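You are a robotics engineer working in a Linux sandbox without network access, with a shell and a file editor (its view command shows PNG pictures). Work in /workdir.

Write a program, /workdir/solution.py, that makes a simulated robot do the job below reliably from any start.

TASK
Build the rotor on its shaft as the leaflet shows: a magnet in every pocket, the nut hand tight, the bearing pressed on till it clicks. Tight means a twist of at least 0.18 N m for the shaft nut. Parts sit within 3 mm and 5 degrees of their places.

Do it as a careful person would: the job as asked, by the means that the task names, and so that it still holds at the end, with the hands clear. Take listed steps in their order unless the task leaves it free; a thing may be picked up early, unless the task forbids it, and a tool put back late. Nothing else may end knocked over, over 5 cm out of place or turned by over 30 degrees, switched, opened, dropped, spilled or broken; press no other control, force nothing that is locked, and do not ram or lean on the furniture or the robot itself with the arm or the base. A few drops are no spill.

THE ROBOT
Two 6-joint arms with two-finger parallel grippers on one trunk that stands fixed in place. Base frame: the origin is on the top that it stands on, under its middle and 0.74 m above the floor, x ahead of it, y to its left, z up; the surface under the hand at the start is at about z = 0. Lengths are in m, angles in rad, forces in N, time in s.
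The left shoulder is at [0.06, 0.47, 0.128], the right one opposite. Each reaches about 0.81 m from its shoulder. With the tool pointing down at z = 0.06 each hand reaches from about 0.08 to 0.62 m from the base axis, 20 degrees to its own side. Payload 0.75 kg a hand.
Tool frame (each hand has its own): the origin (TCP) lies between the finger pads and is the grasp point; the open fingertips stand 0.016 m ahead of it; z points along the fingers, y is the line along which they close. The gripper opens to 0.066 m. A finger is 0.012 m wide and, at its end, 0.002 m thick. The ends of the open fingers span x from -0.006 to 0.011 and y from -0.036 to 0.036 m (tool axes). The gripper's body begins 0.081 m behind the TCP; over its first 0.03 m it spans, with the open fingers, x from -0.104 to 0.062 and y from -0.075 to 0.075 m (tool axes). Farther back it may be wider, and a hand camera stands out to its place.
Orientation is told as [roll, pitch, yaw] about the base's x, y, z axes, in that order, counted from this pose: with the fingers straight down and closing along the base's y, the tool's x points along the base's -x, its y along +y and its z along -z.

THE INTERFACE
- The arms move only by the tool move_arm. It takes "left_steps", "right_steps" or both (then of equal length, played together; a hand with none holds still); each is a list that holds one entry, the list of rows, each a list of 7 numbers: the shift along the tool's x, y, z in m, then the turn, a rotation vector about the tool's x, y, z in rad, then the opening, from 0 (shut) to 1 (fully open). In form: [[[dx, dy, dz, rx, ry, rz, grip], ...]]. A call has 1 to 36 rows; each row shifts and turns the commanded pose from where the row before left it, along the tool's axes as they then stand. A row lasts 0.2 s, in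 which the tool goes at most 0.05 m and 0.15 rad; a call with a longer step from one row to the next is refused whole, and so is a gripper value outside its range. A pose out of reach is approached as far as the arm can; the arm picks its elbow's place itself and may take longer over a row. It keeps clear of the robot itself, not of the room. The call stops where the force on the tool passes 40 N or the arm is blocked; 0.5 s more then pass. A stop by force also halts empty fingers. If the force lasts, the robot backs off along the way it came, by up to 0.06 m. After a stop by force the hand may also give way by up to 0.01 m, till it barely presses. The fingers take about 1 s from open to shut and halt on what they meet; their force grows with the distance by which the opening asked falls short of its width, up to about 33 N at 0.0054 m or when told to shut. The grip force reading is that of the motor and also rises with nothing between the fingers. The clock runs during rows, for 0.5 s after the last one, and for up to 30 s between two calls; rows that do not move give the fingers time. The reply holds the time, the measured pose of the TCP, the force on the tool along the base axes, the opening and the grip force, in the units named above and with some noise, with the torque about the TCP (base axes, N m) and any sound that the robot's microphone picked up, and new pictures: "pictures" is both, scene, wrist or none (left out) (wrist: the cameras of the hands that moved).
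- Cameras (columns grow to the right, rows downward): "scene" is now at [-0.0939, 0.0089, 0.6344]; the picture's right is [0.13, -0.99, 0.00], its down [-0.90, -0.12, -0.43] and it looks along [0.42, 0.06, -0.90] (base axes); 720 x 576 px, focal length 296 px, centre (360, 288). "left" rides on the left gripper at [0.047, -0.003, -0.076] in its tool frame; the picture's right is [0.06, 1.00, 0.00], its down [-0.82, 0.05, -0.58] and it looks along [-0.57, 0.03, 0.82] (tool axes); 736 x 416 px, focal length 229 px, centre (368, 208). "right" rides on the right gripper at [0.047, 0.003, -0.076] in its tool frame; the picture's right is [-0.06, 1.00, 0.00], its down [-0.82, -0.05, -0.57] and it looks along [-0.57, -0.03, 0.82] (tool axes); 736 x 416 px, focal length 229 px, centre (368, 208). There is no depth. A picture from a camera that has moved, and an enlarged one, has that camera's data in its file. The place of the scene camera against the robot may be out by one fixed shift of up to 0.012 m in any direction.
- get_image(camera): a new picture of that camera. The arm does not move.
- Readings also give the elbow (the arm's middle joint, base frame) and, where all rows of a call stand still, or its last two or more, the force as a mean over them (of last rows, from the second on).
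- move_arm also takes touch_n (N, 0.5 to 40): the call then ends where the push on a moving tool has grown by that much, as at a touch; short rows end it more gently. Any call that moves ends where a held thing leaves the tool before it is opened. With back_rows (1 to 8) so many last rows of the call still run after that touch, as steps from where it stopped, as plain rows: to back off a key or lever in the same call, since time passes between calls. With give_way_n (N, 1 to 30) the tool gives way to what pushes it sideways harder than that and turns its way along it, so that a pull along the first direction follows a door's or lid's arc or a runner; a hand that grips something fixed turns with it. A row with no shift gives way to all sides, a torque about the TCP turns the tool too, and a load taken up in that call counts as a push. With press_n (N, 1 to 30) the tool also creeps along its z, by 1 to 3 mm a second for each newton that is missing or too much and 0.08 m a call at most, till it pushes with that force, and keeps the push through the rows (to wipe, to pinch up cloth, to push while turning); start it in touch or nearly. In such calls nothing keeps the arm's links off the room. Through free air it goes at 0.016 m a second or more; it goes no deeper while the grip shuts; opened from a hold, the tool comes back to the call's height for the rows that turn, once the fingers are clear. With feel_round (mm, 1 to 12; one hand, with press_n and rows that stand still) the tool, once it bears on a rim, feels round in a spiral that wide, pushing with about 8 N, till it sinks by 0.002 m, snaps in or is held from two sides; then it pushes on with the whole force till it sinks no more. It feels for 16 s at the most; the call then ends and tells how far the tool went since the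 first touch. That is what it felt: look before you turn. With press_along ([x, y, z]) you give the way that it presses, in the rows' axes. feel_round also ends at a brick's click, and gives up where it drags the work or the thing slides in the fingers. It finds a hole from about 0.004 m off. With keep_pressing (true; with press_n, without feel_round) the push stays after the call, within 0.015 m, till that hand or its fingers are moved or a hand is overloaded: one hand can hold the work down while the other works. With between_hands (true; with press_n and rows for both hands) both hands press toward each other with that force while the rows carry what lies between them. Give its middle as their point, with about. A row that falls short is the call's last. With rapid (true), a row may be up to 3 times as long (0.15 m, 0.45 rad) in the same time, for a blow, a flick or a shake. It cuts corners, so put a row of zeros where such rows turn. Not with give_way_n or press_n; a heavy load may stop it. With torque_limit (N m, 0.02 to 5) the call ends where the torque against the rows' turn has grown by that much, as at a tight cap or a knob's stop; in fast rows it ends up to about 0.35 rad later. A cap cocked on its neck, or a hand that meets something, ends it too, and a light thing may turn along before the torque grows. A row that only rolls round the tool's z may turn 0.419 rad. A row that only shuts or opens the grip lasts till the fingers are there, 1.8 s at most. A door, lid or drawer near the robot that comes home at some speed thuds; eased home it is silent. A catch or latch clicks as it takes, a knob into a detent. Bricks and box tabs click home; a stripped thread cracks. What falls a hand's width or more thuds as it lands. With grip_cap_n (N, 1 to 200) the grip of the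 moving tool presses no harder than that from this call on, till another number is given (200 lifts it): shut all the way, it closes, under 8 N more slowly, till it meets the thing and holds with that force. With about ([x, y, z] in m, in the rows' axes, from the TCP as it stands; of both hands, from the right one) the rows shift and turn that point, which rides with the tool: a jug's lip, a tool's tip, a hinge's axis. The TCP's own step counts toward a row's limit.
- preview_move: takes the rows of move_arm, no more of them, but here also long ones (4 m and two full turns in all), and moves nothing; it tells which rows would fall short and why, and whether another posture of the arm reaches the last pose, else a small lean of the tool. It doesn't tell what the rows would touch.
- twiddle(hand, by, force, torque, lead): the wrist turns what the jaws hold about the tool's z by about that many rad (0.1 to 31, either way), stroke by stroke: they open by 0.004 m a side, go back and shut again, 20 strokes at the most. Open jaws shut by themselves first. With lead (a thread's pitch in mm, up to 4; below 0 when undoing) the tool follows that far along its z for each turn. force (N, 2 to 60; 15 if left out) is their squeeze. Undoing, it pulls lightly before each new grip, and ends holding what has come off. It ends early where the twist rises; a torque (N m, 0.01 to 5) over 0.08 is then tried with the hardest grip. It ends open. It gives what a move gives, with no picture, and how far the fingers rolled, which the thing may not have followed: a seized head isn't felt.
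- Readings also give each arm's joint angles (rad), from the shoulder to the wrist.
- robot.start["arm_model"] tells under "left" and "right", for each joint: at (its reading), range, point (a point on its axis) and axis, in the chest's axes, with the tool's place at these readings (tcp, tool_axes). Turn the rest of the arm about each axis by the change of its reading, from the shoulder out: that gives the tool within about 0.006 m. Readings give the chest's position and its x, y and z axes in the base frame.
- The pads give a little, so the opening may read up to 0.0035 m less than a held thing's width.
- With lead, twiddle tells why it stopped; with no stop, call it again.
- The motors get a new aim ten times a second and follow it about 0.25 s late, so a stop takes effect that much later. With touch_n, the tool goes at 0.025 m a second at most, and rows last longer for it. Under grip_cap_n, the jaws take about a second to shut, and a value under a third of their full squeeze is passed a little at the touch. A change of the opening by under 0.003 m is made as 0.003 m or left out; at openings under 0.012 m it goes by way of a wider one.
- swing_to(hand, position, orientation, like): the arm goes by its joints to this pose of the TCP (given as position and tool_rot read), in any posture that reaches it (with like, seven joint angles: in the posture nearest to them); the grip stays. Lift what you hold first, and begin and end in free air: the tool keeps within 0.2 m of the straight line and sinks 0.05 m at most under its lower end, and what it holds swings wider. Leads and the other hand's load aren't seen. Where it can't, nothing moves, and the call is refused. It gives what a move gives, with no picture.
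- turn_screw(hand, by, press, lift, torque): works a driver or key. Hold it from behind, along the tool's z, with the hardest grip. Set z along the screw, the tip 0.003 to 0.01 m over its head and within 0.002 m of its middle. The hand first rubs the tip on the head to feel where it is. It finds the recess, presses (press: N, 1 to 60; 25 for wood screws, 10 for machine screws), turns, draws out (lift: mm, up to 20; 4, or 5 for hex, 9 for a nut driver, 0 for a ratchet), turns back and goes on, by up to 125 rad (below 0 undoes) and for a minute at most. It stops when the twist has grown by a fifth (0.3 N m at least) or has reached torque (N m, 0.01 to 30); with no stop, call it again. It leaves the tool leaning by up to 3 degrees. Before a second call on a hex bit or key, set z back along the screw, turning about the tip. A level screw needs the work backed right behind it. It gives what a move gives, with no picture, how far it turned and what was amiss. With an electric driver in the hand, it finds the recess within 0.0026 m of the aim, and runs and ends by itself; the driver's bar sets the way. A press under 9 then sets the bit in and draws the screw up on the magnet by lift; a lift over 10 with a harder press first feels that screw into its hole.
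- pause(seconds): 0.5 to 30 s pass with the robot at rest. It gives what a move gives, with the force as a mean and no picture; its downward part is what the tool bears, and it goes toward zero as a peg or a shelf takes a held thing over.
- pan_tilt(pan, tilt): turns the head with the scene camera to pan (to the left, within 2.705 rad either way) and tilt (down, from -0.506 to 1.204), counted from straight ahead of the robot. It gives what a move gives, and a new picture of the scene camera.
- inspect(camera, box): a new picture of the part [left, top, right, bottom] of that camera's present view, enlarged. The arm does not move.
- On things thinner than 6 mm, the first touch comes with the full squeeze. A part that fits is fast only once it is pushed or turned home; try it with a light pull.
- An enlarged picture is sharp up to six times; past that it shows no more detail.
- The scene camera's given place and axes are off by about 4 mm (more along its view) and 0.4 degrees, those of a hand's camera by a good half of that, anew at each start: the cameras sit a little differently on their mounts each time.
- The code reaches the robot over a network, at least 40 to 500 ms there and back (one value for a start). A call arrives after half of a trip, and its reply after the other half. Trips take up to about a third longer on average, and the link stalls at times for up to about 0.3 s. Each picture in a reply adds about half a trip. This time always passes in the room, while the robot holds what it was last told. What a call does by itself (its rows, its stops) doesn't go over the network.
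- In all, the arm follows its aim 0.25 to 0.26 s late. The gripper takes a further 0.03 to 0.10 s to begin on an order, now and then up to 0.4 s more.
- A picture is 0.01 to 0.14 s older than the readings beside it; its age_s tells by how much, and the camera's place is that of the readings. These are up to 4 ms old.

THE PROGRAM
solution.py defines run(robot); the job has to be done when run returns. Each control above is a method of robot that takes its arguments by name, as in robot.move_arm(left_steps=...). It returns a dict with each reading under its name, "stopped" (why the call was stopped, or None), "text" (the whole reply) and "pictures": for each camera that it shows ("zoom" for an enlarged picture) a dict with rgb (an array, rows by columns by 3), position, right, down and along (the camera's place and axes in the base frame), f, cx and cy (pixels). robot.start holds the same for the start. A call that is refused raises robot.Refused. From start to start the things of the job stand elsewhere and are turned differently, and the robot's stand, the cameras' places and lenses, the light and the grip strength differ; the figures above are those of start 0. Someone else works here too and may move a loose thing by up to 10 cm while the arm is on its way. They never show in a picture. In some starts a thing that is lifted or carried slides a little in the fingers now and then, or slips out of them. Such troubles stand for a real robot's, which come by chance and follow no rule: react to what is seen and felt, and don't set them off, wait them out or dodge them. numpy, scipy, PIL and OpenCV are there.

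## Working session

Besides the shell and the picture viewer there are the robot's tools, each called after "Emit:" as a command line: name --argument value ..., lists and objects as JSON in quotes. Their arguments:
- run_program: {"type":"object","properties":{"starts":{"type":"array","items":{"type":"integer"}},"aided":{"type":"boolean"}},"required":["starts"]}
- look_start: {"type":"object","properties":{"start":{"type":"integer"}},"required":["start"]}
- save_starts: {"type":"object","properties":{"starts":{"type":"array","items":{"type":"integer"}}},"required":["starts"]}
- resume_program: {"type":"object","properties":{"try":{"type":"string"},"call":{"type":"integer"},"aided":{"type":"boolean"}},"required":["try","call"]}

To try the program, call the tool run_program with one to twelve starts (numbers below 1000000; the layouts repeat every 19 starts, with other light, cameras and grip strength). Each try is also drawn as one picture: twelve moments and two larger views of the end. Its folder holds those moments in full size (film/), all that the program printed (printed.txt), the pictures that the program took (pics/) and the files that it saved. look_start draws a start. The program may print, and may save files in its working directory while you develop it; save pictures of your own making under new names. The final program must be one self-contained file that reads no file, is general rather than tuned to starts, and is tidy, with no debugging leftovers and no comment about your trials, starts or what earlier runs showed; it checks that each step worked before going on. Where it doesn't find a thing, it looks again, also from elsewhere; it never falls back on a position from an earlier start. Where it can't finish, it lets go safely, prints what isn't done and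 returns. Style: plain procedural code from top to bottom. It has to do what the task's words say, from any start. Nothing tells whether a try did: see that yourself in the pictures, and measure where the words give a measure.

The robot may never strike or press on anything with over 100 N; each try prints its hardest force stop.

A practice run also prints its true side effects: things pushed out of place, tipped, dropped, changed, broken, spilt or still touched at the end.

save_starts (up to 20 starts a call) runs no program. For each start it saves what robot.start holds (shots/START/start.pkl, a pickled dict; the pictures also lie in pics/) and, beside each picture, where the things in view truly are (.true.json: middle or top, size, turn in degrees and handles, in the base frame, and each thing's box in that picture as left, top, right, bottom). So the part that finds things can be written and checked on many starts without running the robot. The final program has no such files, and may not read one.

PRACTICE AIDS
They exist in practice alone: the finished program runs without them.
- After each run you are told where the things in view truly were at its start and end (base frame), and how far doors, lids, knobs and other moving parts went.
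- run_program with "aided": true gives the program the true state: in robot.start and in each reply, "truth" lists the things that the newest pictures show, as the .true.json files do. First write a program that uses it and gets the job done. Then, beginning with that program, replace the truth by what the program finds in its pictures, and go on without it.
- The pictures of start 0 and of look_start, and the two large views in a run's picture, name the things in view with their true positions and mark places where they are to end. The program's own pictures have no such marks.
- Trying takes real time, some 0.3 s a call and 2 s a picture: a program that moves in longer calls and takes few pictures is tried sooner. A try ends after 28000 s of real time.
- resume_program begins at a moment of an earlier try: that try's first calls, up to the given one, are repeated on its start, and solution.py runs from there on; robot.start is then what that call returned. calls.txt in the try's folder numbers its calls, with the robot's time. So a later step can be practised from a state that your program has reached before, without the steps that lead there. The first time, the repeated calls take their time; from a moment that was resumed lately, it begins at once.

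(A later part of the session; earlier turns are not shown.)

View /tmp/ev.png

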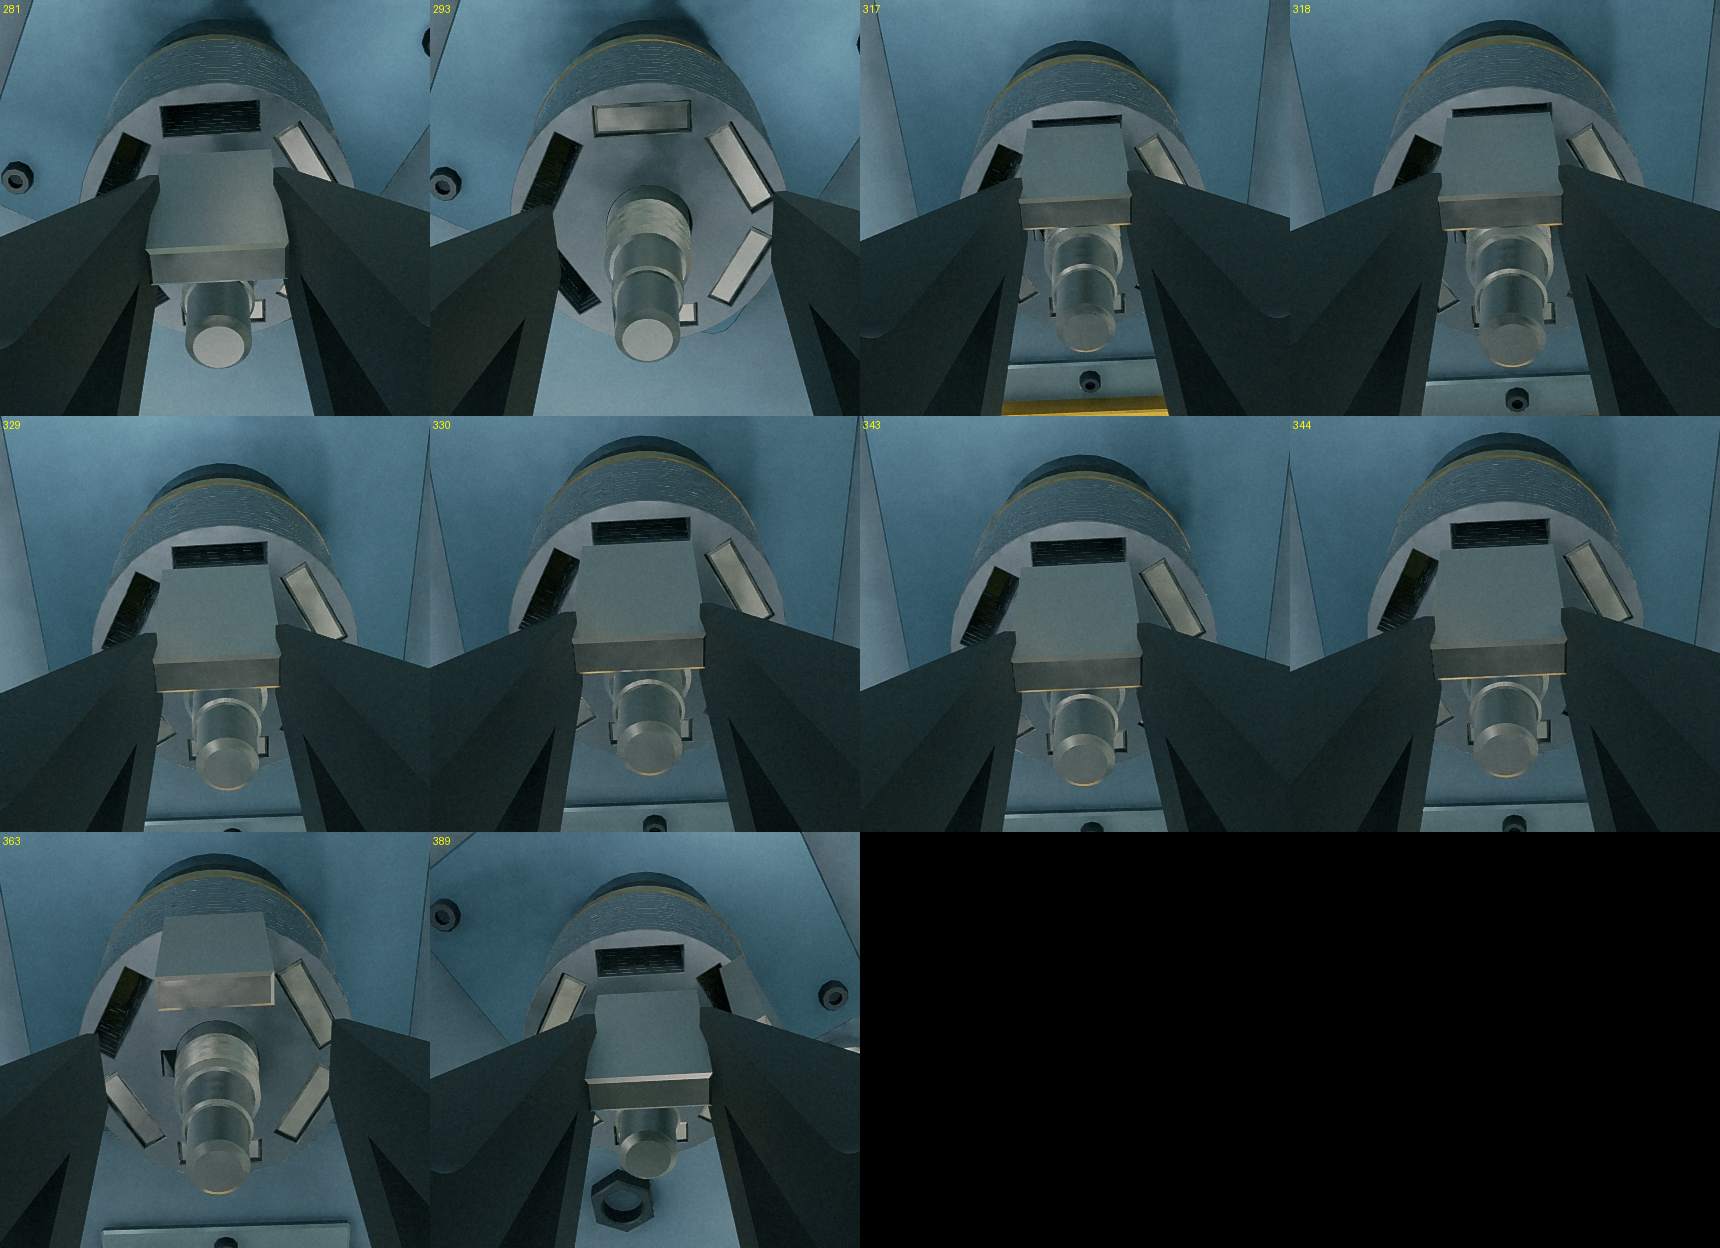

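```bash
cd /workdir; cat dev/p3_vision.py; cat dev/lib.py; cat dev/off.py | head -40
```

```text
# ---------------------------------------------------------------- finding outlines in pictures


def camera_pose(picture):
    axes = np.c_[picture["right"], picture["down"], picture["along"]]
    return pose(picture["position"], Rotation.from_matrix(axes).as_matrix())


def make_view(picture, camera):
    """A picture with its camera's pose. Square roots of the colours even out dark and light."""
    image = cv2.GaussianBlur(np.sqrt(picture["rgb"].astype(np.float32) * 255), (0, 0), 0.8)
    return SimpleNamespace(image=image, camera=camera, f=picture["f"], hidden=np.zeros(image.shape[:2], np.uint8),
                           centre=np.array([picture["cx"], picture["cy"]]) - 0.5, cast=1.0)


def to_pixels(view, points):
    """Pixels of points that are given in the camera's frame."""
    return points[..., :2] / np.maximum(points[..., 2:], 0.004) * view.f + view.centre


def project(view, points):
    return to_pixels(view, apply(inv(view.camera), points))


def sample(image, pixels):
    pixels = pixels.astype(np.float32)
    return cv2.remap(image, pixels[..., 0], pixels[..., 1], cv2.INTER_LINEAR, borderMode=cv2.BORDER_REPLICATE)


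def warmth(colours):
    return np.median(colours[..., 0] / (colours[..., 2] + 1))


def warmth_at(view, points):
    """How much redder than the table the view is at these points, whatever its camera's colour cast."""
    return warmth(sample(view.image, project(view, points.reshape(1, -1, 3)))) / view.cast


def hide(view, points, margin=2):
    """Marks what a convex solid covers in the view."""
    hull = cv2.convexHull(np.round(project(view, points)).astype(np.int32))
    cv2.fillConvexPoly(view.hidden, hull, 1)
    cv2.polylines(view.hidden, [hull], True, 1, 2 * margin + 1)


def unshaded(view, T, edges, solids):
    """The samples that the part's own upright cylinders (radius, foot, top) leave in sight."""
    P = edges[:, :3] / MM
    ray = apply(inv(T), view.camera[:3, 3]) / MM - P
    keep = np.ones(len(P), bool)
    for radius, foot, top in solids:
        nearest = -np.sum(P[:, :2] * ray[:, :2], 1) / np.sum(ray[:, :2] ** 2, 1)
        along = np.clip(nearest, (foot - P[:, 2]) / ray[:, 2], (top - P[:, 2]) / ray[:, 2])
        keep &= (P[:, 2] > foot + 0.3) | (norm(P[:, :2] + along[:, None] * ray[:, :2]) > radius)
    return edges[keep]


def facing_samples(view, T, edges):
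    """Of the samples that face the camera: point in the camera's frame, pixel, outward normal, colour."""
    E = placed(inv(view.camera) @ T, edges)
    E = E[(np.sum(E[:, 6:9] * unit(E[:, :3]), 1) < -0.04) & (E[:, 2] > 0.02)]
    pixels = to_pixels(view, E[:, :3])
    tangent = unit(to_pixels(view, E[:, :3] + 1e-4 * E[:, 3:6]) - pixels)
    return E[:, :3], pixels, np.c_[-tangent[:, 1], tangent[:, 0]], E[:, 9:]


def in_sight(view, pixels):
    size = np.array(view.hidden.shape[::-1])
    u, v = np.clip(np.round(pixels), 0, size - 1).astype(int).T
    return np.all((pixels > 3) & (pixels < size - 4), 1) & (view.hidden[v, u] == 0)


def nearest_edges(view, pixels, normals, colours, reach, spread):
    """How far along each normal the likeliest edge lies (px), and its contrast (0 for none)."""
    steps = np.arange(-np.ceil(reach) - 1, np.ceil(reach) + 1.1, 0.5)
    across = pixels[:, None] + steps[:, None] * normals[:, None]
    tangents = np.c_[normals[:, 1], -normals[:, 0]][:, None]
    profile = np.mean([sample(view.image, across + k * spread * tangents) for k in (-1, -0.5, 0, 0.5, 1)], 0)
    slope = profile[:, 2:] - profile[:, :-2]
    slope = np.where(colours.any(1)[:, None], np.einsum("nkc,nc->nk", slope, colours), norm(slope))
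    before, here, after, steps = slope[:, :-2], slope[:, 1:-1], slope[:, 2:], steps[2:-2]
    peak = (here >= before) & (here > after) & (here > 2)
    score = peak * np.sqrt(np.abs(here)) * np.exp(-(steps / reach) ** 2)
    best = np.arange(len(pixels)), score.argmax(1)
    bend = np.minimum(before[best] - 2 * here[best] + after[best], -1e-6)
    offset = steps[best[1]] + np.clip(0.25 * (before[best] - after[best]) / bend, -0.5, 0.5)
    return offset, here[best] * peak[best]


def measure(view, T, edges, reach):
    """For the samples in sight: offset to the picture's edge (m), its contrast, how the offset
    changes with a nudge of the pose, and the size of a pixel there."""
    points, pixels, normals, colours = facing_samples(view, T, edges)
    seen = in_sight(view, pixels)
    if seen.sum() < 3:
        return np.zeros(0), np.zeros(0), np.zeros((0, 6)), MM
    points, pixels, normals, colours = points[seen], pixels[seen], normals[seen], colours[seen]
    pixel = np.median(points[:, 2]) / view.f
    spread = np.clip(0.5 * MM / pixel, 1, 4)
    offset, contrast = nearest_edges(view, pixels, normals, colours, max(reach / pixel, 1.8), spread)
    way = np.c_[normals, -np.sum(normals * points[:, :2], 1) / points[:, 2]] * (view.f * pixel / points[:, 2:])
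    way = way @ view.camera[:3, :3].T
    return offset * pixel, contrast, np.c_[way, np.cross(apply(view.camera, points) - T[:3, 3], way)], pixel


def support(view, T, edges):
    """The share of the samples in sight that lie on an edge of the picture, and their number."""
    offset, contrast, _, pixel = measure(view, T, edges, 0.7 * MM)
    good = (contrast > 2.8) & (np.abs(offset) < max(0.35 * MM, pixel))
    return (good.mean() if len(good) else 0.0), len(good)


def closeness(view, T, edges):
    """Like the support, but finer: 1 where all samples lie exactly on clear edges."""
    offset, contrast, _, _ = measure(view, T, edges, 0.5 * MM)
    return np.sum(np.minimum(contrast / 8, 1) * np.exp(-(offset / (0.3 * MM)) ** 2)) / max(len(offset), 1)


def certainty(view, T, edges):
    """Like the closeness, but high only if the edges on every side are there, and most of them in sight."""
    _, pixels, normals, _ = facing_samples(view, T, edges)
    offset, contrast, _, _ = measure(view, T, edges, 0.5 * MM)
    if len(offset) < 10:
        return 0.0
    seen = in_sight(view, pixels)
    outward = (normals * np.sign(np.sum(normals * (pixels - pixels.mean(0)), 1))[:, None])[seen]
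    alike = np.exp(12 * (outward @ outward.T - 1))
    good = alike @ (np.minimum(contrast / 8, 1) * np.exp(-(offset / (0.45 * MM)) ** 4)) / alike.sum(1)
    return np.exp(np.average(np.log(good + 0.02), weights=1 / alike.sum(1))) * min(1, 1.5 * seen.mean())


def fit(views, T, edges, doubt, reaches=(2.5, 1.6, 1.0, 0.6, 0.5)):
    """Refines a part's pose in one view or a list of them. doubt: how far it may be off, for
    the shift along (mm) and the turn about (degrees) the base's axes. reaches: in mm."""
    expected, firmness = T, np.diag(1 / (np.array(doubt) * np.repeat([MM, DEG], 3)) ** 2)
    for reach in reaches:
        measures = [measure(view, T, edges, reach * MM) for view in np.atleast_1d(views)]
        offset, contrast, J = (np.concatenate([entry[k] for entry in measures]) for k in range(3))
        scatter = max(0.25 * reach * MM, 0.6 * max(entry[3] for entry in measures))
        away, change = difference(T, expected), np.zeros(6)
        for _ in range(6):
            weight = np.minimum(contrast / 8, 1) / (scatter ** 2 + (offset - J @ change) ** 2) / 3
            change = np.linalg.solve(J.T @ (weight[:, None] * J) + firmness, J.T @ (weight * offset) - firmness @ away)
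        T = nudged(T, change)
    return T


def edge_maps(view, scale, colours):
    """For each colour and each of 16 directions, how clearly such an edge runs through each pixel."""
    image = cv2.resize(view.image, None, fx=scale, fy=scale, interpolation=cv2.INTER_AREA)
    gx, gy = (cv2.Sobel(image, cv2.CV_32F, *order) / 8 for order in ((1, 0), (0, 1)))
    hidden = cv2.resize(view.hidden, image.shape[1::-1], interpolation=cv2.INTER_NEAREST) > 0
    maps = np.zeros((len(colours), 16) + image.shape[:2], np.float32)
    for k in range(16):
        c, s = float(np.cos(k * np.pi / 8)), float(np.sin(k * np.pi / 8))
        across, along = c * gx + s * gy, c * gy - s * gx
        for i, colour in enumerate(colours.astype(np.float32)):
            slope = across @ colour - np.abs(along @ colour) if colour.any() else norm(across) - norm(along)
            clarity = np.where(hidden, 0, np.maximum(slope, 0) / (np.abs(slope) + 4)).astype(np.float32)
            maps[i, k] = cv2.blur(cv2.dilate(clarity, np.ones((3, 3))), (3, 3))
    maps[:, :, hidden] = 0.2
    maps[..., [0, -1], :] = maps[..., [0, -1]] = 0.1
    return maps


def match_scores(view, poses, edges, shifts, pixel):
    """How well the outline lies on the picture's edges, for each pose with each shift."""
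    camera = inv(view.camera)
    depth = np.median(apply(camera, [T[:3, 3] for T in poses])[:, 2])
    scale = min(1.0, max(depth, 0.08) / view.f / pixel)
    colours = np.unique(edges[:, 9:], axis=0)
    maps = edge_maps(view, scale, colours)
    height, width = maps.shape[2:]
    steps = np.float32(camera[:3, :3] @ shifts.T)
    f, cx, cy = np.float32(np.r_[view.f, view.centre + 0.5] * scale)
    scores = np.zeros((len(poses), len(shifts)), np.float32)
    for row, T in enumerate(poses):
        points, _, normals, wanted = facing_samples(view, T, edges)
        ways = np.round(np.arctan2(normals[:, 1], normals[:, 0]) * 8 / np.pi).astype(int) % 16
        layers = np.int32(norm(wanted[:, None] - colours).argmin(1) * 16 + ways)[:, None]
        x, y, z = np.float32(points.T[:, :, None]) + steps[:, None]
        zoom = f / np.maximum(z, 0.004)
        u, v = np.int32(np.clip(x * zoom + cx, 0, width - 1)), np.int32(np.clip(y * zoom + cy, 0, height - 1))
        scores[row] = maps.take((layers * height + v) * width + u).sum(0) / max(len(points), 1)
    return scores


def best_places(views, poses, edges, shifts, pixel, count=1, apart=0.02):
    """Tries each pose with each shift in one view or a list of them, at a coarseness of pixel (m).
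    Gives the best results that lie apart from each other."""
    scores = sum(match_scores(view, poses, edges, shifts, pixel) for view in np.atleast_1d(views)) + 1
    places, found = np.array([T[:3, 3] for T in poses]), []
    while len(found) < count and scores.any():
        i, k = np.unravel_index(scores.argmax(), scores.shape)
        found.append(shifted(poses[i], shifts[k]))
        scores[norm(places[:, None] + shifts - found[-1][:3, 3]) < apart] = 0
    return found


def turned(T, angles):
    """The pose turned about its own z by each of the angles (degrees)."""
    return [T @ pose(axes=rz(a * DEG)) for a in angles]


def thinned(edges, count):
    return edges[::max(1, len(edges) // count)]


def locate(view, part, centres, half, pixel, count):
    """Looks for a part that lies level within half of any of the centres.
    Gives (support, pose) for so many of its likeliest places, best first."""
    turns = np.linspace(0, part.period, int(part.period * DEG * part.radius / (2.5 * pixel)) + 1, endpoint=False)
    poses = [T for centre in centres for T in turned(pose(centre), turns)]
    apart = 1.2 * part.radius if len(centres) > 1 else 0.0025
    found = []
    for T in best_places(view, poses, thinned(part.outline, 110), grid(half, pixel), pixel, count, apart):
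        edges = unshaded(view, T, part.outline, STAND_SOLIDS if part is A_STAND else [])
        T = fit(view, T, edges, (5, 5, 2, 0.3, 0.3, 10), np.maximum(np.array([2, 1.5, 1, 0.6, 0.4]) * pixel / MM, 0.5))
        share, seen = support(view, T, edges)
        found.append((share * min(1, 2 * seen / max(1, len(facing_samples(view, T, edges)[0]))), T))
    return sorted(found, key=lambda entry: -entry[0])


def closest_fit(view, poses, edges, shifts, doubt):
    """Of all these poses with all these small shifts, the one that fits best once it is refined."""
    starts = best_places(view, poses, thinned(edges, 110), shifts, 0.0006, 10, 0.0021)
    fits = [fit(view, T, edges, doubt, (1.3, 0.9, 0.6, 0.5, 0.4)) for T in starts]
    return max(fits, key=lambda T: closeness(view, T, edges))


import sys, pickle, glob, json, time
from PIL import Image
for _f in ('p1_geom','p2_models','p3_vision','dbg'):
    exec(open('/workdir/dev/%s.py'%_f).read())
np.set_printoptions(precision=2, suppress=True, linewidth=200)
def load(path):
    d=json.load(open(path+'.json'))
    for k in ('position','right','down','along'): d[k]=np.array(d[k])
    d['rgb']=np.array(Image.open(path+'.png').convert('RGB'))
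    return d
def tool_pose(r,h):
    return pose(r[h+'_position'],Rotation.from_euler('xyz',r[h+'_tool_rot']).as_matrix()@FINGERS_DOWN)
def sweep(run):
    L=pickle.load(open(run+'/log.pkl','rb'))
    files=sorted(f[:-4] for f in glob.glob(run+'/pics/*.png') if not f.split('/')[-1].startswith('000'))
    out=[];k=0;last=None
    for t,r,p in L:
        if 'left_position' in r: last=r
        for c in p:
            out.append((t,c,files[k],last,r));k+=1
    return out

_M={}
def view_of(run,n):
    run='/workdir/runs/'+run
    if run not in _M: _M[run]=pickle.load(open(run+'/meta.pkl','rb')),sorted((f for f in glob.glob(run+'/pics/*.png') if not f.split('/')[-1].startswith('000')),key=lambda f:(int(f.split('/')[-1].split('_')[0]),f))
    M,files=_M[run]; m=M[n]
    f=run+'/scene_%03d.jpg'%n
    if not glob.glob(f): f=files[M['pics'][n]]
    v=make_view(dict(rgb=np.array(Image.open(f).convert('RGB')),**m['pic']),m['camera'])
    if m['arm']:
        keep=v.camera; v.camera=m['arm']['mount']
        for s in finger_solids(m['arm']['gap']): hide(v,s)
        v.camera=keep
    return v,m
U=np.repeat([MM,DEG],3)
def xyh(T): return np.r_[T[:3, 3] / MM, heading(T) / DEG, lean(T) / DEG].round(1)
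# offline harness: the program's functions with a job from a checkpoint
import glob, pickle, os, sys, time
for _f in sorted(glob.glob('/workdir/dev/p[1-9]_*.py')):
    exec(compile(''.join(l for l in open(_f) if not l.rstrip().endswith('#D')), _f, 'exec'))
np.set_printoptions(precision=2, suppress=True, linewidth=200)
def xyh(T): return np.r_[T[:3, 3] / MM, heading(T) / DEG, lean(T) / DEG].round(1)
def job_of(run, n=None, step=None):
    cks = [pickle.load(open(f, 'rb')) for f in glob.glob('/workdir/runs/%s/ck_*.pkl' % run)]
    ck = [c for c in cks if c['n'] == n or c['left'] == step][0]
    job = SimpleNamespace(**ck['rest']); job.arms = [SimpleNamespace(**a) for a in ck['arms']]; job.last = job.arms[0]
    for k in ('view', 'first_view'):
        v = pickle.load(open('/workdir/runs/%s/%s' % (run, ck['extra'][k]), 'rb')); v.image = v.image.astype(np.float32); setattr(job, k, v)
    for a in job.arms: a.barred = []
    return job
def lying(part, xy, z, yaw, how):
    axes = rz(yaw) @ {'up': np.eye(3), 'flat': rot((0, np.pi / 2, 0)), 'side': rot((np.pi / 2, 0, 0))}[how]
    T = pose(axes=axes) @ pose(-part.height / 2 * UP)
    return shifted(T, np.r_[xy, z] - apply(T, part.solid)[:, 2].min() * UP)
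```

```bash
cd /workdir; cat dev/p1_geom.py dev/p2_models.py
```

```text
"""Builds the rotor on its shaft: disc, stack, six magnets, disc, nut, bearing.

The things are found by fitting their outlines to the head camera's picture. Each arm is calibrated by
looking at the shaft's stand. Then each part is seen again from close by, gripped, seen in the hand,
mounted, and checked in its place. A part that has been moved or has fallen is searched for and stood up.
"""
import re
from contextlib import suppress
from itertools import permutations, product
from types import SimpleNamespace

import cv2
import numpy as np
from scipy.optimize import least_squares
from scipy.spatial import ConvexHull
from scipy.spatial.transform import Rotation


class Trouble(Exception):
    """Something that keeps the job from being finished."""


class Slipped(Exception):
    """The part has left the fingers."""


# ---------------------------------------------------------------- geometry
# A pose is a 4 x 4 matrix. A part's frame has its origin in the middle of its underside.

MM = 0.001
DEG = np.pi / 180
UP = np.array([0.0, 0.0, 1.0])
FINGERS_DOWN = np.diag([-1.0, 1.0, -1.0])
FULL_GAP = 0.066
TIPS = 0.0163  # from the TCP on to the fingertips
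WRIST = 0.2  # from the TCP back to the wrist
STRETCH = 0.6  # the farthest that the wrist goes from the shoulder
CRUISE = 0.175  # the TCP's height on the way, clear of the shaft with any part in the hand


def rot(vector):
    return Rotation.from_rotvec(vector).as_matrix()


def rotvec(matrix):
    return Rotation.from_matrix(matrix[:3, :3]).as_rotvec()


def rz(angle):
    c, s = np.cos(angle), np.sin(angle)
    return np.array([[c, -s, 0], [s, c, 0], [0, 0, 1.0]])


def pose(position=(0, 0, 0), axes=np.eye(3)):
    T = np.eye(4)
    T[:3, :3], T[:3, 3] = axes, position
    return T


def inv(T):
    return pose(-T[:3, :3].T @ T[:3, 3], T[:3, :3].T)


def apply(T, points):
    return np.asarray(points) @ T[:3, :3].T + T[:3, 3]


def shifted(T, shift):
    return pose(T[:3, 3] + shift, T[:3, :3])


def nudged(T, change):
    """The pose shifted by change[:3] and turned about its own origin by change[3:]."""
    return pose(T[:3, 3] + change[:3], rot(change[3:]) @ T[:3, :3])


def difference(A, B):
    """The change that nudges B onto A."""
    return np.r_[A[:3, 3] - B[:3, 3], rotvec(A[:3, :3] @ B[:3, :3].T)]


def heading(T):
    return np.arctan2(T[1, 0] - T[0, 1], T[0, 0] + T[1, 1])


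def lean(T):
    return np.arccos(np.clip(T[2, 2], -1, 1))


def wrap(angle, period=2 * np.pi):
    return (angle + period / 2) % period - period / 2


def norm(vectors):
    return np.linalg.norm(vectors, axis=-1)


def unit(vectors):
    return vectors / np.maximum(norm(vectors), 1e-12)[..., None]


def grid(half, step, heights=(0.0,)):
    """Shifts that fill a level square."""
    side = np.arange(-round(half / step), round(half / step) + 1) * step
    return np.stack(np.meshgrid(side, side, heights), -1).reshape(-1, 3)


# The part of the table that is searched, in square cells.
CELL = 0.16
CELLS = np.array([(x, y, 0) for x in np.arange(-0.04, 0.5, CELL) for y in np.arange(-0.4, 0.41, CELL)])


# ---------------------------------------------------------------- outlines of the parts (sizes in mm)
# An outline has a row for each sample of an edge: its point, its tangent, the side from which it
# is seen, and the colour that grows outward across it (zero where any contrast will do).

ANY = np.zeros(3)
DARK = np.array([0.58, 0.58, 0.58])
YELLOW = np.array([-0.6, -0.2, 0.8])
RED = np.array([-0.8, 0.6, 0.2])


def level_edge(points, tangents, z, seen, colour):
    count = len(points)
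    tangents = np.c_[tangents, np.zeros(count)]
    outward = np.cross(tangents, UP)
    side = {"top": np.tile(UP, (count, 1)), "near": outward, "far": -outward}[seen]
    return np.c_[points * MM, np.full(count, z * MM), tangents, side, np.tile(colour, (count, 1))]


def ring(radius, z, count, seen="top", colour=ANY, at=(0, 0), arc=(0, 360)):
    a = (arc[0] + (np.arange(count) + 0.5) / count * (arc[1] - arc[0])) * DEG
    return level_edge(radius * np.c_[np.cos(a), np.sin(a)] + at, np.c_[-np.sin(a), np.cos(a)], z, seen, colour)


def chain(corners, z, step, seen="top", colour=ANY):
    """Straight level edges from corner to corner, counterclockwise."""
    edges = []
    for a, b in zip(np.array(corners[:-1], float), np.array(corners[1:], float)):
        along = np.linspace(0, 1, max(2, round(norm(b - a) / step)) + 2)[1:-1, None]
        edges.append(level_edge(a + along * (b - a), np.tile(unit(b - a), (len(along), 1)), z, seen, colour))
    return np.vstack(edges)


def rectangle(hx, hy, z, step, seen="top", colour=ANY, at=(0, 0)):
    return chain(np.array([(hx, -hy), (hx, hy), (-hx, hy), (-hx, -hy), (hx, -hy)]) + at, z, step, seen, colour)


def hexagon(radius, z, step, seen="top", colour=ANY):
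    a = np.arange(7) * 60 * DEG
    return chain(radius * np.c_[np.cos(a), np.sin(a)], z, step, seen, colour)


def segment(a, b, count, side, colour=ANY):
    a, b = np.array(a) * MM, np.array(b) * MM
    along = np.linspace(0, 1, count + 2)[1:-1, None]
    return np.c_[a + along * (b - a), np.tile(np.r_[unit(b - a), side, colour], (count, 1))]


def placed(T, edges):
    R = T[:3, :3]
    return np.c_[apply(T, edges[:, :3]), edges[:, 3:6] @ R.T, edges[:, 6:9] @ R.T, edges[:, 9:]]


def repeated(edges, count):
    return np.vstack([placed(pose(axes=rz(2 * np.pi * k / count)), edges) for k in range(count)])


def box_edges(half, step):
    """The edges of a standing box, each of them once for either of its faces."""
    edges, axes = [], np.diag(half)
    for (face, across, along), side, end in product(permutations(axes), (1, -1), (1, -1)):
        middle = side * face + end * across + axes[2]
        edges.append(segment(middle - along, middle + along, round(2 * norm(along) / step), side * unit(face)))
    return np.vstack(edges)


def cylinder(radius, z0, z1, corners=24):
    """Corner points of a solid."""
    return np.vstack([ring(radius, z, corners, arc=(-180 / corners, 360 - 180 / corners))[:, :3] for z in (z0, z1)])


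def cuboid(xs, ys, zs):
    return np.stack(np.meshgrid(xs, ys, zs), -1).reshape(-1, 3) * MM


# The key and all keyways point along their part's x.
STAND_BASE = np.vstack([
    rectangle(54.4, 54.4, 11.7, 9, "far"), rectangle(55, 55, 0, 9, "near"),
    repeated(np.vstack([ring(4.35, 15.2, 14, "far", DARK, (43, 43)), ring(4.35, 12, 14, "near", DARK, (43, 43))]), 4),
    ring(23.9, 12, 36, "near", DARK), ring(23.9, 23.6, 36, "far", DARK)])
STAND_TIP = np.vstack([ring(5.02, 120.5, 24), ring(3.9, 122.1, 16, "near"), ring(6.04, 109.3, 20, "near")])
STAND = np.vstack([STAND_BASE, ring(13, 43.2, 24), STAND_TIP])
STAND_SOLIDS = [(23.5, 12, 24), (17, 26, 33), (13, 34, 43), (9, 44, 98), (6.5, 99, 109), (5.5, 110, 122)]

TRAY = np.vstack([rectangle(42, 72, 13, 9, "far", YELLOW), rectangle(42, 72, 3, 9, "near", YELLOW)])
TRAY_PLATE = cuboid((-44, 44), (-90, 90), (0, 3))
PEG_FOOT = cuboid((-28, 28), (-16, 16), (0, 3))
TRAY_SLOTS = [pose((x * MM, y * MM, 4 * MM)) for y in (50, 0, -50) for x in (-28, 28)]

DISC_RIM = np.vstack([ring(27, 5.4, 60, "far", YELLOW), ring(27, 0.6, 60, "near", YELLOW)])
DISC_NOTCH = [(8, -2.9), (10.95, -2.9), (10.95, 2.9), (8, 2.9)]
DISC_HOLE = np.vstack([
    edges for z, seen in ((5.45, "near"), (0.26, "far"))
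    for edges in (chain(DISC_NOTCH, z, 0.5, seen, -YELLOW), ring(8.33, z, 30, seen, -YELLOW, arc=(25, 335)))])
DISC_KEYWAY = np.vstack([
    DISC_HOLE[DISC_HOLE[:, 0] > 8 * MM], chain([(8.3, -2.95), (11.3, -2.95), (11.3, 2.95), (8.3, 2.95)], 5.6, 0.7)])

STACK_POCKETS = placed(pose(axes=rz(30 * DEG)), repeated(rectangle(2.73, 8.76, 32, 2.2, "top", DARK, (20.74, 0)), 6))
STACK_KEYWAY = chain([(8, -2.62), (10.75, -2.62), (10.75, 2.62), (8, 2.62)], 32, 0.9, "top", DARK)
STACK = np.vstack([
    ring(27, 32, 48), ring(27, 0, 36, "near"), STACK_POCKETS, ring(8.18, 32, 20, "top", DARK, arc=(25, 335))])

NUT = np.vstack([hexagon(13.86, 8.25, 1.6, "far", DARK), hexagon(13.86, 0.75, 1.6, "near", DARK), ring(8.25, 8.25, 30)])
NUT_TOP = hexagon(13, 9, 1.6, "near", DARK)
NUT_CROWN = np.vstack([hexagon(13.86, 8.25, 1.6, "far", DARK), NUT_TOP])

BEARING = np.vstack([ring(16, 9.2, 36, "far"), ring(12.93, 10, 48, "top", RED), ring(9.17, 10, 36, "top", -RED)])

MAGNET_END = rectangle(2.5, 8.5, 31.5, 1)
MAGNET_HEAD = np.vstack([
    MAGNET_END, repeated(segment((2, -8, 32), (2, 8, 32), 14, (1, 0, 0)), 2),
    *(repeated(segment((2.1, y, 13), (2.1, y, 31.5), 10, (1, 0, 0)), 2) for y in (8.5, -8.5))])
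MAGNET_BOX = placed(pose(0.25 * MM * UP), box_edges((2.25, 8.25, 15.75), 1.2))
MAGNET_FACES = repeated(np.vstack([
    *(segment((2.5, y, 0), (2.5, y, 32), 14, (1, 0, 0)) for y in np.linspace(-6.8, 6.8, 7)),
    segment((0, 8.5, 0), (0, 8.5, 32), 28, (0, 1, 0)),
    segment((0, 0, 32), (0, 8, 32), 7, UP), segment((0, 0, 0), (0, 8, 0), 7, -UP)]), 2)
POCKETS = [pose(axes=rz((30 + 60 * k) * DEG)) @ pose((20.74 * MM, 0, 0)) for k in range(6)]


def finger_edges(gap):
    """The fingertips' outline as the hand's camera sees it, in the tool's frame."""
    edges = []
    for side in (1, -1):
        y = side * gap / 2 / MM
        corners = [(14.53, y + side * 14.6, -13.7), (8.48, y + side * 1.25, 16.3),
                   (8.48, y, 16.3), (-1.42, y, 16.3), (-8.17, y, -23.7)]
        for k in (0, 2, 3):
            a, b = corners[k:k + 2][::side]
            edges.append(segment(a, b, 14, (0, 0, -1), DARK))
    return np.vstack(edges)


def finger_solids(gap):
    """Corner points of each finger, in the tool's frame."""
    sections = [((-1.7, 8.7), 2, 16.5), ((-8.5, 15), 15.5, -14), ((-20, 27), 27, -50), ((-24, 26), 27, -68)]
    return [np.vstack([cuboid(xs, side * (gap / 2 / MM + np.array([0, thick])), [z]) for xs, thick, z in sections])
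            for side in (1, -1)]


def kind(name, outline, period, solid, width=0, tips=0, pad=3.5, detail=np.zeros((0, 12))):
    """period: the turn after which the outline repeats (degrees, 0 if round). width: across the grip.
    tips: the fingertips' height over the underside. pad: the part's place along the tool's x.
    detail: more edges, for a close look. A part is sided where it matters which of its faces is up."""
    return SimpleNamespace(name=name, outline=outline, period=period, solid=solid, detail=detail, sided=False,
                           radius=norm(solid[:, :2]).max(), height=solid[:, 2].max(),
                           width=width * MM, tips=tips * MM, pad=pad * MM)


A_STAND = kind("stand", STAND_BASE, 90, cuboid((-55, 55), (-55, 55), (0, 12)))
A_TRAY = kind("tray", TRAY, 180, cuboid((-42, 42), (-72, 72), (0, 13.5)))
A_DISC = kind("disc", DISC_RIM, 0, cylinder(27, 0, 6), 54, 0, detail=DISC_HOLE)
A_STACK = kind("stack", STACK, 60, cylinder(27, 0, 32), 54, 12, detail=STACK_KEYWAY)
A_MAGNET = kind("magnet", MAGNET_HEAD, 180, cuboid((-2.5, 2.5), (-8.5, 8.5), (0, 32)), 17, 14)
A_NUT = kind("nut", NUT, 60, cylinder(13.86, 0, 9, 6), 24, 1.5, pad=0, detail=NUT_TOP)
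A_BEARING = kind("bearing", BEARING, 0, cylinder(16, 0, 10), 32, 1.5)
LOOSE = (A_DISC, A_STACK, A_MAGNET, A_NUT, A_BEARING)
ANY_WAY = {  # outlines that hold however the part lies, and whatever it lies on
    "disc": np.vstack([DISC_RIM, DISC_HOLE[norm(DISC_HOLE[:, :2]) < 8.4 * MM]]) * np.repeat((1, 0), (9, 3)),
    "stack": np.vstack([ring(27, 32, 48), ring(27, 31.8, 48, "near"), ring(27, 0, 48, "near"), ring(8.18, 32, 20)]),
    "magnet": MAGNET_BOX,
    "nut": np.vstack([NUT, NUT_TOP]) * np.repeat((1, 0), (9, 3)),
    "bearing": np.vstack([BEARING, ring(16, 0.8, 36, "near")])}
KEYWAYS = {"disc": DISC_KEYWAY, "stack": STACK_KEYWAY}

# Heights over the table.
PEG = 14 * MM
COLLAR = 43.7 * MM
STACK_FOOT = COLLAR + A_DISC.height
STACK_TOP = STACK_FOOT + A_STACK.height
NUT_SEAT = STACK_TOP + A_DISC.height
THREAD_START = 97 * MM
BEARING_SEAT = 98.5 * MM
BEARING_CATCH = 100.3 * MM  # where the bearing rests before it is pressed
SHAFT_TIP = 122 * MM
PITCH = 1.5 * MM
```

```bash
cd /workdir; cat dev/p5_look.py | sed -n 1,140p; cat runs/071_start1072/pics/317_zoom.json
```

```text
# ---------------------------------------------------------------- looking at the table


def scene_view(robot):
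    """The table as one enlarged picture, put together from tiles."""
    whole = robot.get_image(camera="scene")["pictures"]["scene"]
    camera, size = camera_pose(whole), np.array(whole["rgb"].shape[1::-1])
    tile = size // 3
    pixels = project(make_view(whole, camera), CELLS[:, None] + grid(CELL / 2, CELL / 2)).reshape(-1, 2)
    low, high = (np.clip(end, 0, size).astype(int) for end in (pixels.min(0) - 10, pixels.max(0)))
    rgb = cv2.resize(whole["rgb"], None, fx=3, fy=3, interpolation=cv2.INTER_CUBIC)
    for u in range(low[0], high[0], tile[0]):
        for v in range(low[1], high[1], tile[1]):
            corner = np.minimum((u, v), size - tile)
            left, top, right, bottom = box = [*map(int, corner), *map(int, corner + tile)]
            zoom = robot.inspect(camera="scene", box=box)["pictures"]["zoom"]
            rgb[3 * top:3 * bottom, 3 * left:3 * right] = cv2.resize(zoom["rgb"], tuple(3 * tile))
    view = make_view(dict(rgb=rgb, f=3 * whole["f"], cx=3 * whole["cx"], cy=3 * whole["cy"]), camera)
    view.cast = warmth_at(view, grid(0.2, 0.01) + (0.15, 0, 0))
    return view


def hide_sheets(view):
    """Hides the leaflet, whose drawings look like the parts, and other paper.
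    Gives, for each sheet, the points of the table that it covers."""
    points = grid(0.7, 0.004) + (0.3, 0, 0)
    side = int(np.sqrt(len(points)))
    colours = sample(view.image, project(view, points).reshape(side, side, 2))
    against_table = colours / np.median(colours.reshape(-1, 3)[norm(points - (0.15, 0, 0)) < 0.25], 0)
    tint = against_table[..., 0] / against_table[..., 2]
    white = (against_table[..., 0] > 1.12) & (tint > 1.1) & (tint < 1.3) | (colours.min(-1) > 240)
    white &= ((points[:, 0] > 0) & (points[:, 0] < 0.75) & (np.abs(points[:, 1]) < 0.6)).reshape(side, side)
    count, labels, stats, _ = cv2.connectedComponentsWithStats(white.astype(np.uint8))
    sheets = [points[labels.ravel() == k] for k in range(1, count) if stats[k, cv2.CC_STAT_AREA] > 500]
    for sheet in sheets:
        hide(view, sheet)
    return sheets


def coloured_like(view, part, T):
    """Discs and tray are yellow, stack and stand are not. The small parts mirror what is around them."""
    corners = apply(T, part.solid)
    points = corners.mean(0) + (corners - corners.mean(0)) * np.linspace(0.55, 0.85, 6)[:, None, None]
    return part.radius < 0.02 or (warmth_at(view, points) > 1.31) == (part is A_DISC or part is A_TRAY)


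def find_in_scene(view, part, count=1, rest=0.0):
    """The places of so many parts of a kind that lie at the height rest, or of fewer if they aren't all seen."""
    pixel = np.clip(part.radius / 14, 1.8 * MM, 4 * MM)
    found = locate(view, part, CELLS + rest * UP, CELL / 2, pixel, count + 5)
    found = [T for share, T in found if share > 0.55 and coloured_like(view, part, T)][:count]
    for T in found:
        hide(view, apply(T, part.solid))
    return found


def hand_view(arm, centre, radius):
    """The enlarged part of the hand camera's picture that shows a ball round the centre."""
    camera, lens = arm.tool @ arm.mount, arm.lens
    size = np.array(lens["rgb"].shape[1::-1])
    point = apply(inv(camera), centre)
    half = size / size[1] * np.clip(1.2 * radius * lens["f"] / point[2], size[1] / 12, size[1] / 2.1)
    middle = np.clip(point[:2] / point[2] * lens["f"] + (lens["cx"], lens["cy"]), half, size - half)
    box = [*map(int, middle - half), *map(int, middle + half)]
    picture = arm.robot.inspect(camera=arm.name, box=box)["pictures"]["zoom"]
    view = make_view(picture, camera)
    view.cast = arm.cast
    for solid in finger_solids(arm.gap):
        hide(view, apply(arm.tool, solid))
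    return view


# ---------------------------------------------------------------- calibration

# Places round the stand to look from: distance, height, and degrees aside from the way to the shoulder.
LOOKOUTS = [(0.06, 0.2, 0), (0.1, 0.17, 40), (0.11, 0.16, -20), (0.17, 0.11, 10), (0.09, 0.19, 20), (0.14, 0.14, -10)]


def measure_mount(arm):
    """Finds where the hand's camera truly sits, from its view of the fingers."""
    view = make_view(arm.robot.get_image(camera=arm.name)["pictures"][arm.name], arm.mount)
    edges = finger_edges(arm.gap)
    T = best_places(view, [pose()], edges, grid(0.009, 0.001, np.arange(-6, 7) * 0.002), 0.0008)[0]
    T = fit(view, T, edges, (5, 5, 5, 0.1, 0.1, 0.2), (2, 1.5, 1, 0.6, 0.5, 0.4))
    if support(view, T, edges)[0] < 0.8:
        return False
    arm.mount = inv(T) @ arm.mount
    return True


def sight_stand(view, stand, doubt):
    """The stand's pose as this view has it, if it is within doubt (m) of where it is expected."""
    edges = unshaded(view, stand, STAND_BASE, STAND_SOLIDS)
    shifts = grid(doubt, 0.002, np.linspace(-0.7, 0.7, 9) * doubt)
    T = best_places(view, turned(stand, range(-12, 13, 3)), thinned(edges, 90), shifts, 0.002)[0]
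    T = fit(view, T, edges, (10, 10, 10, 5, 5, 5), (5, 4, 3, 2, 1.5, 1))
    results = []
    for turn in grid(9 * DEG, 3 * DEG):
        guess = nudged(T, np.r_[0, 0, 0, turn])
        edges = unshaded(view, guess, STAND, STAND_SOLIDS)
        guess = fit(view, guess, edges, (10, 10, 10, 5, 5, 5), (4, 2.5, 1.5, 1, 0.6))
        results.append((*support(view, guess, edges), guess))
    share, seen, T = max(results, key=lambda entry: entry[0])
    return T if share > 0.72 and seen > 80 else None


def solve_offsets(arm, stand, sights):
    """Sets the joints' offsets so that all sights (joints, the stand in the tool's frame) agree."""
    def misses(x):
        arm.offsets, arm.shift = x[:6], x[6:]
        middle = pose((0, 0, 0.06))
        rows = [difference(true_pose(arm, joints) @ seen @ middle, stand @ middle) for joints, seen in sights]
        scaled = np.array(rows) / np.repeat([0.4 * MM, 0.2 * DEG], 3)
        return np.r_[scaled.ravel(), x[:6] / (3 * DEG), x[6:] / (8 * MM, 8 * MM, 2 * MM)]

    misses(least_squares(misses, np.r_[arm.offsets, arm.shift], x_scale=0.01, loss="soft_l1").x)
    arm.tool = true_pose(arm, arm.joints)


def calibrate(arm, stand):
    """Looks at the stand from several sides to learn how the arm's readings are off. Gives the views."""
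    towards_arm = arm.points[1, :2] - stand[:2, 3]
    beyond_reach = max(0, norm(towards_arm) - 0.55)
    sights, views, mounted = [], [], measure_mount(arm)
    for distance, height, aside in LOOKOUTS:
        azimuth = np.arctan2(towards_arm[1], towards_arm[0]) - arm.side * aside * DEG
        move(arm, hand_pose(stand[:3, 3] + rz(azimuth) @ (distance + beyond_reach, 0, height), azimuth + np.pi), rest=3)
        mounted = mounted or measure_mount(arm)
        view = hand_view(arm, stand[:3, 3] + 0.05 * UP, 0.08 if sights else 0.13)
        T = sight_stand(view, stand, 0.016 if sights else 0.05)
        if mounted and T is not None:
            sights.append((arm.joints, inv(arm.tool) @ T))
            view.camera = stand @ inv(T) @ view.camera
            views.append(view)
            solve_offsets(arm, stand, sights)
        if len(sights) == 4:
            break
    if len(sights) < 2:
        raise Trouble("the %s hand's camera does not find the shaft's stand" % arm.name)
    arm.cast = np.median([warmth(view.image[view.hidden == 0]) for view in views])
{"position": [0.2106, 0.0091, 0.2108], "right": [0.9879, -0.141, -0.0649], "down": [-0.0779, -0.8119, 0.5786], "along": [-0.1343, -0.5665, -0.8131], "f": 644.3, "cx": 359.6, "cy": 323.2, "age_s": 0.03}
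```

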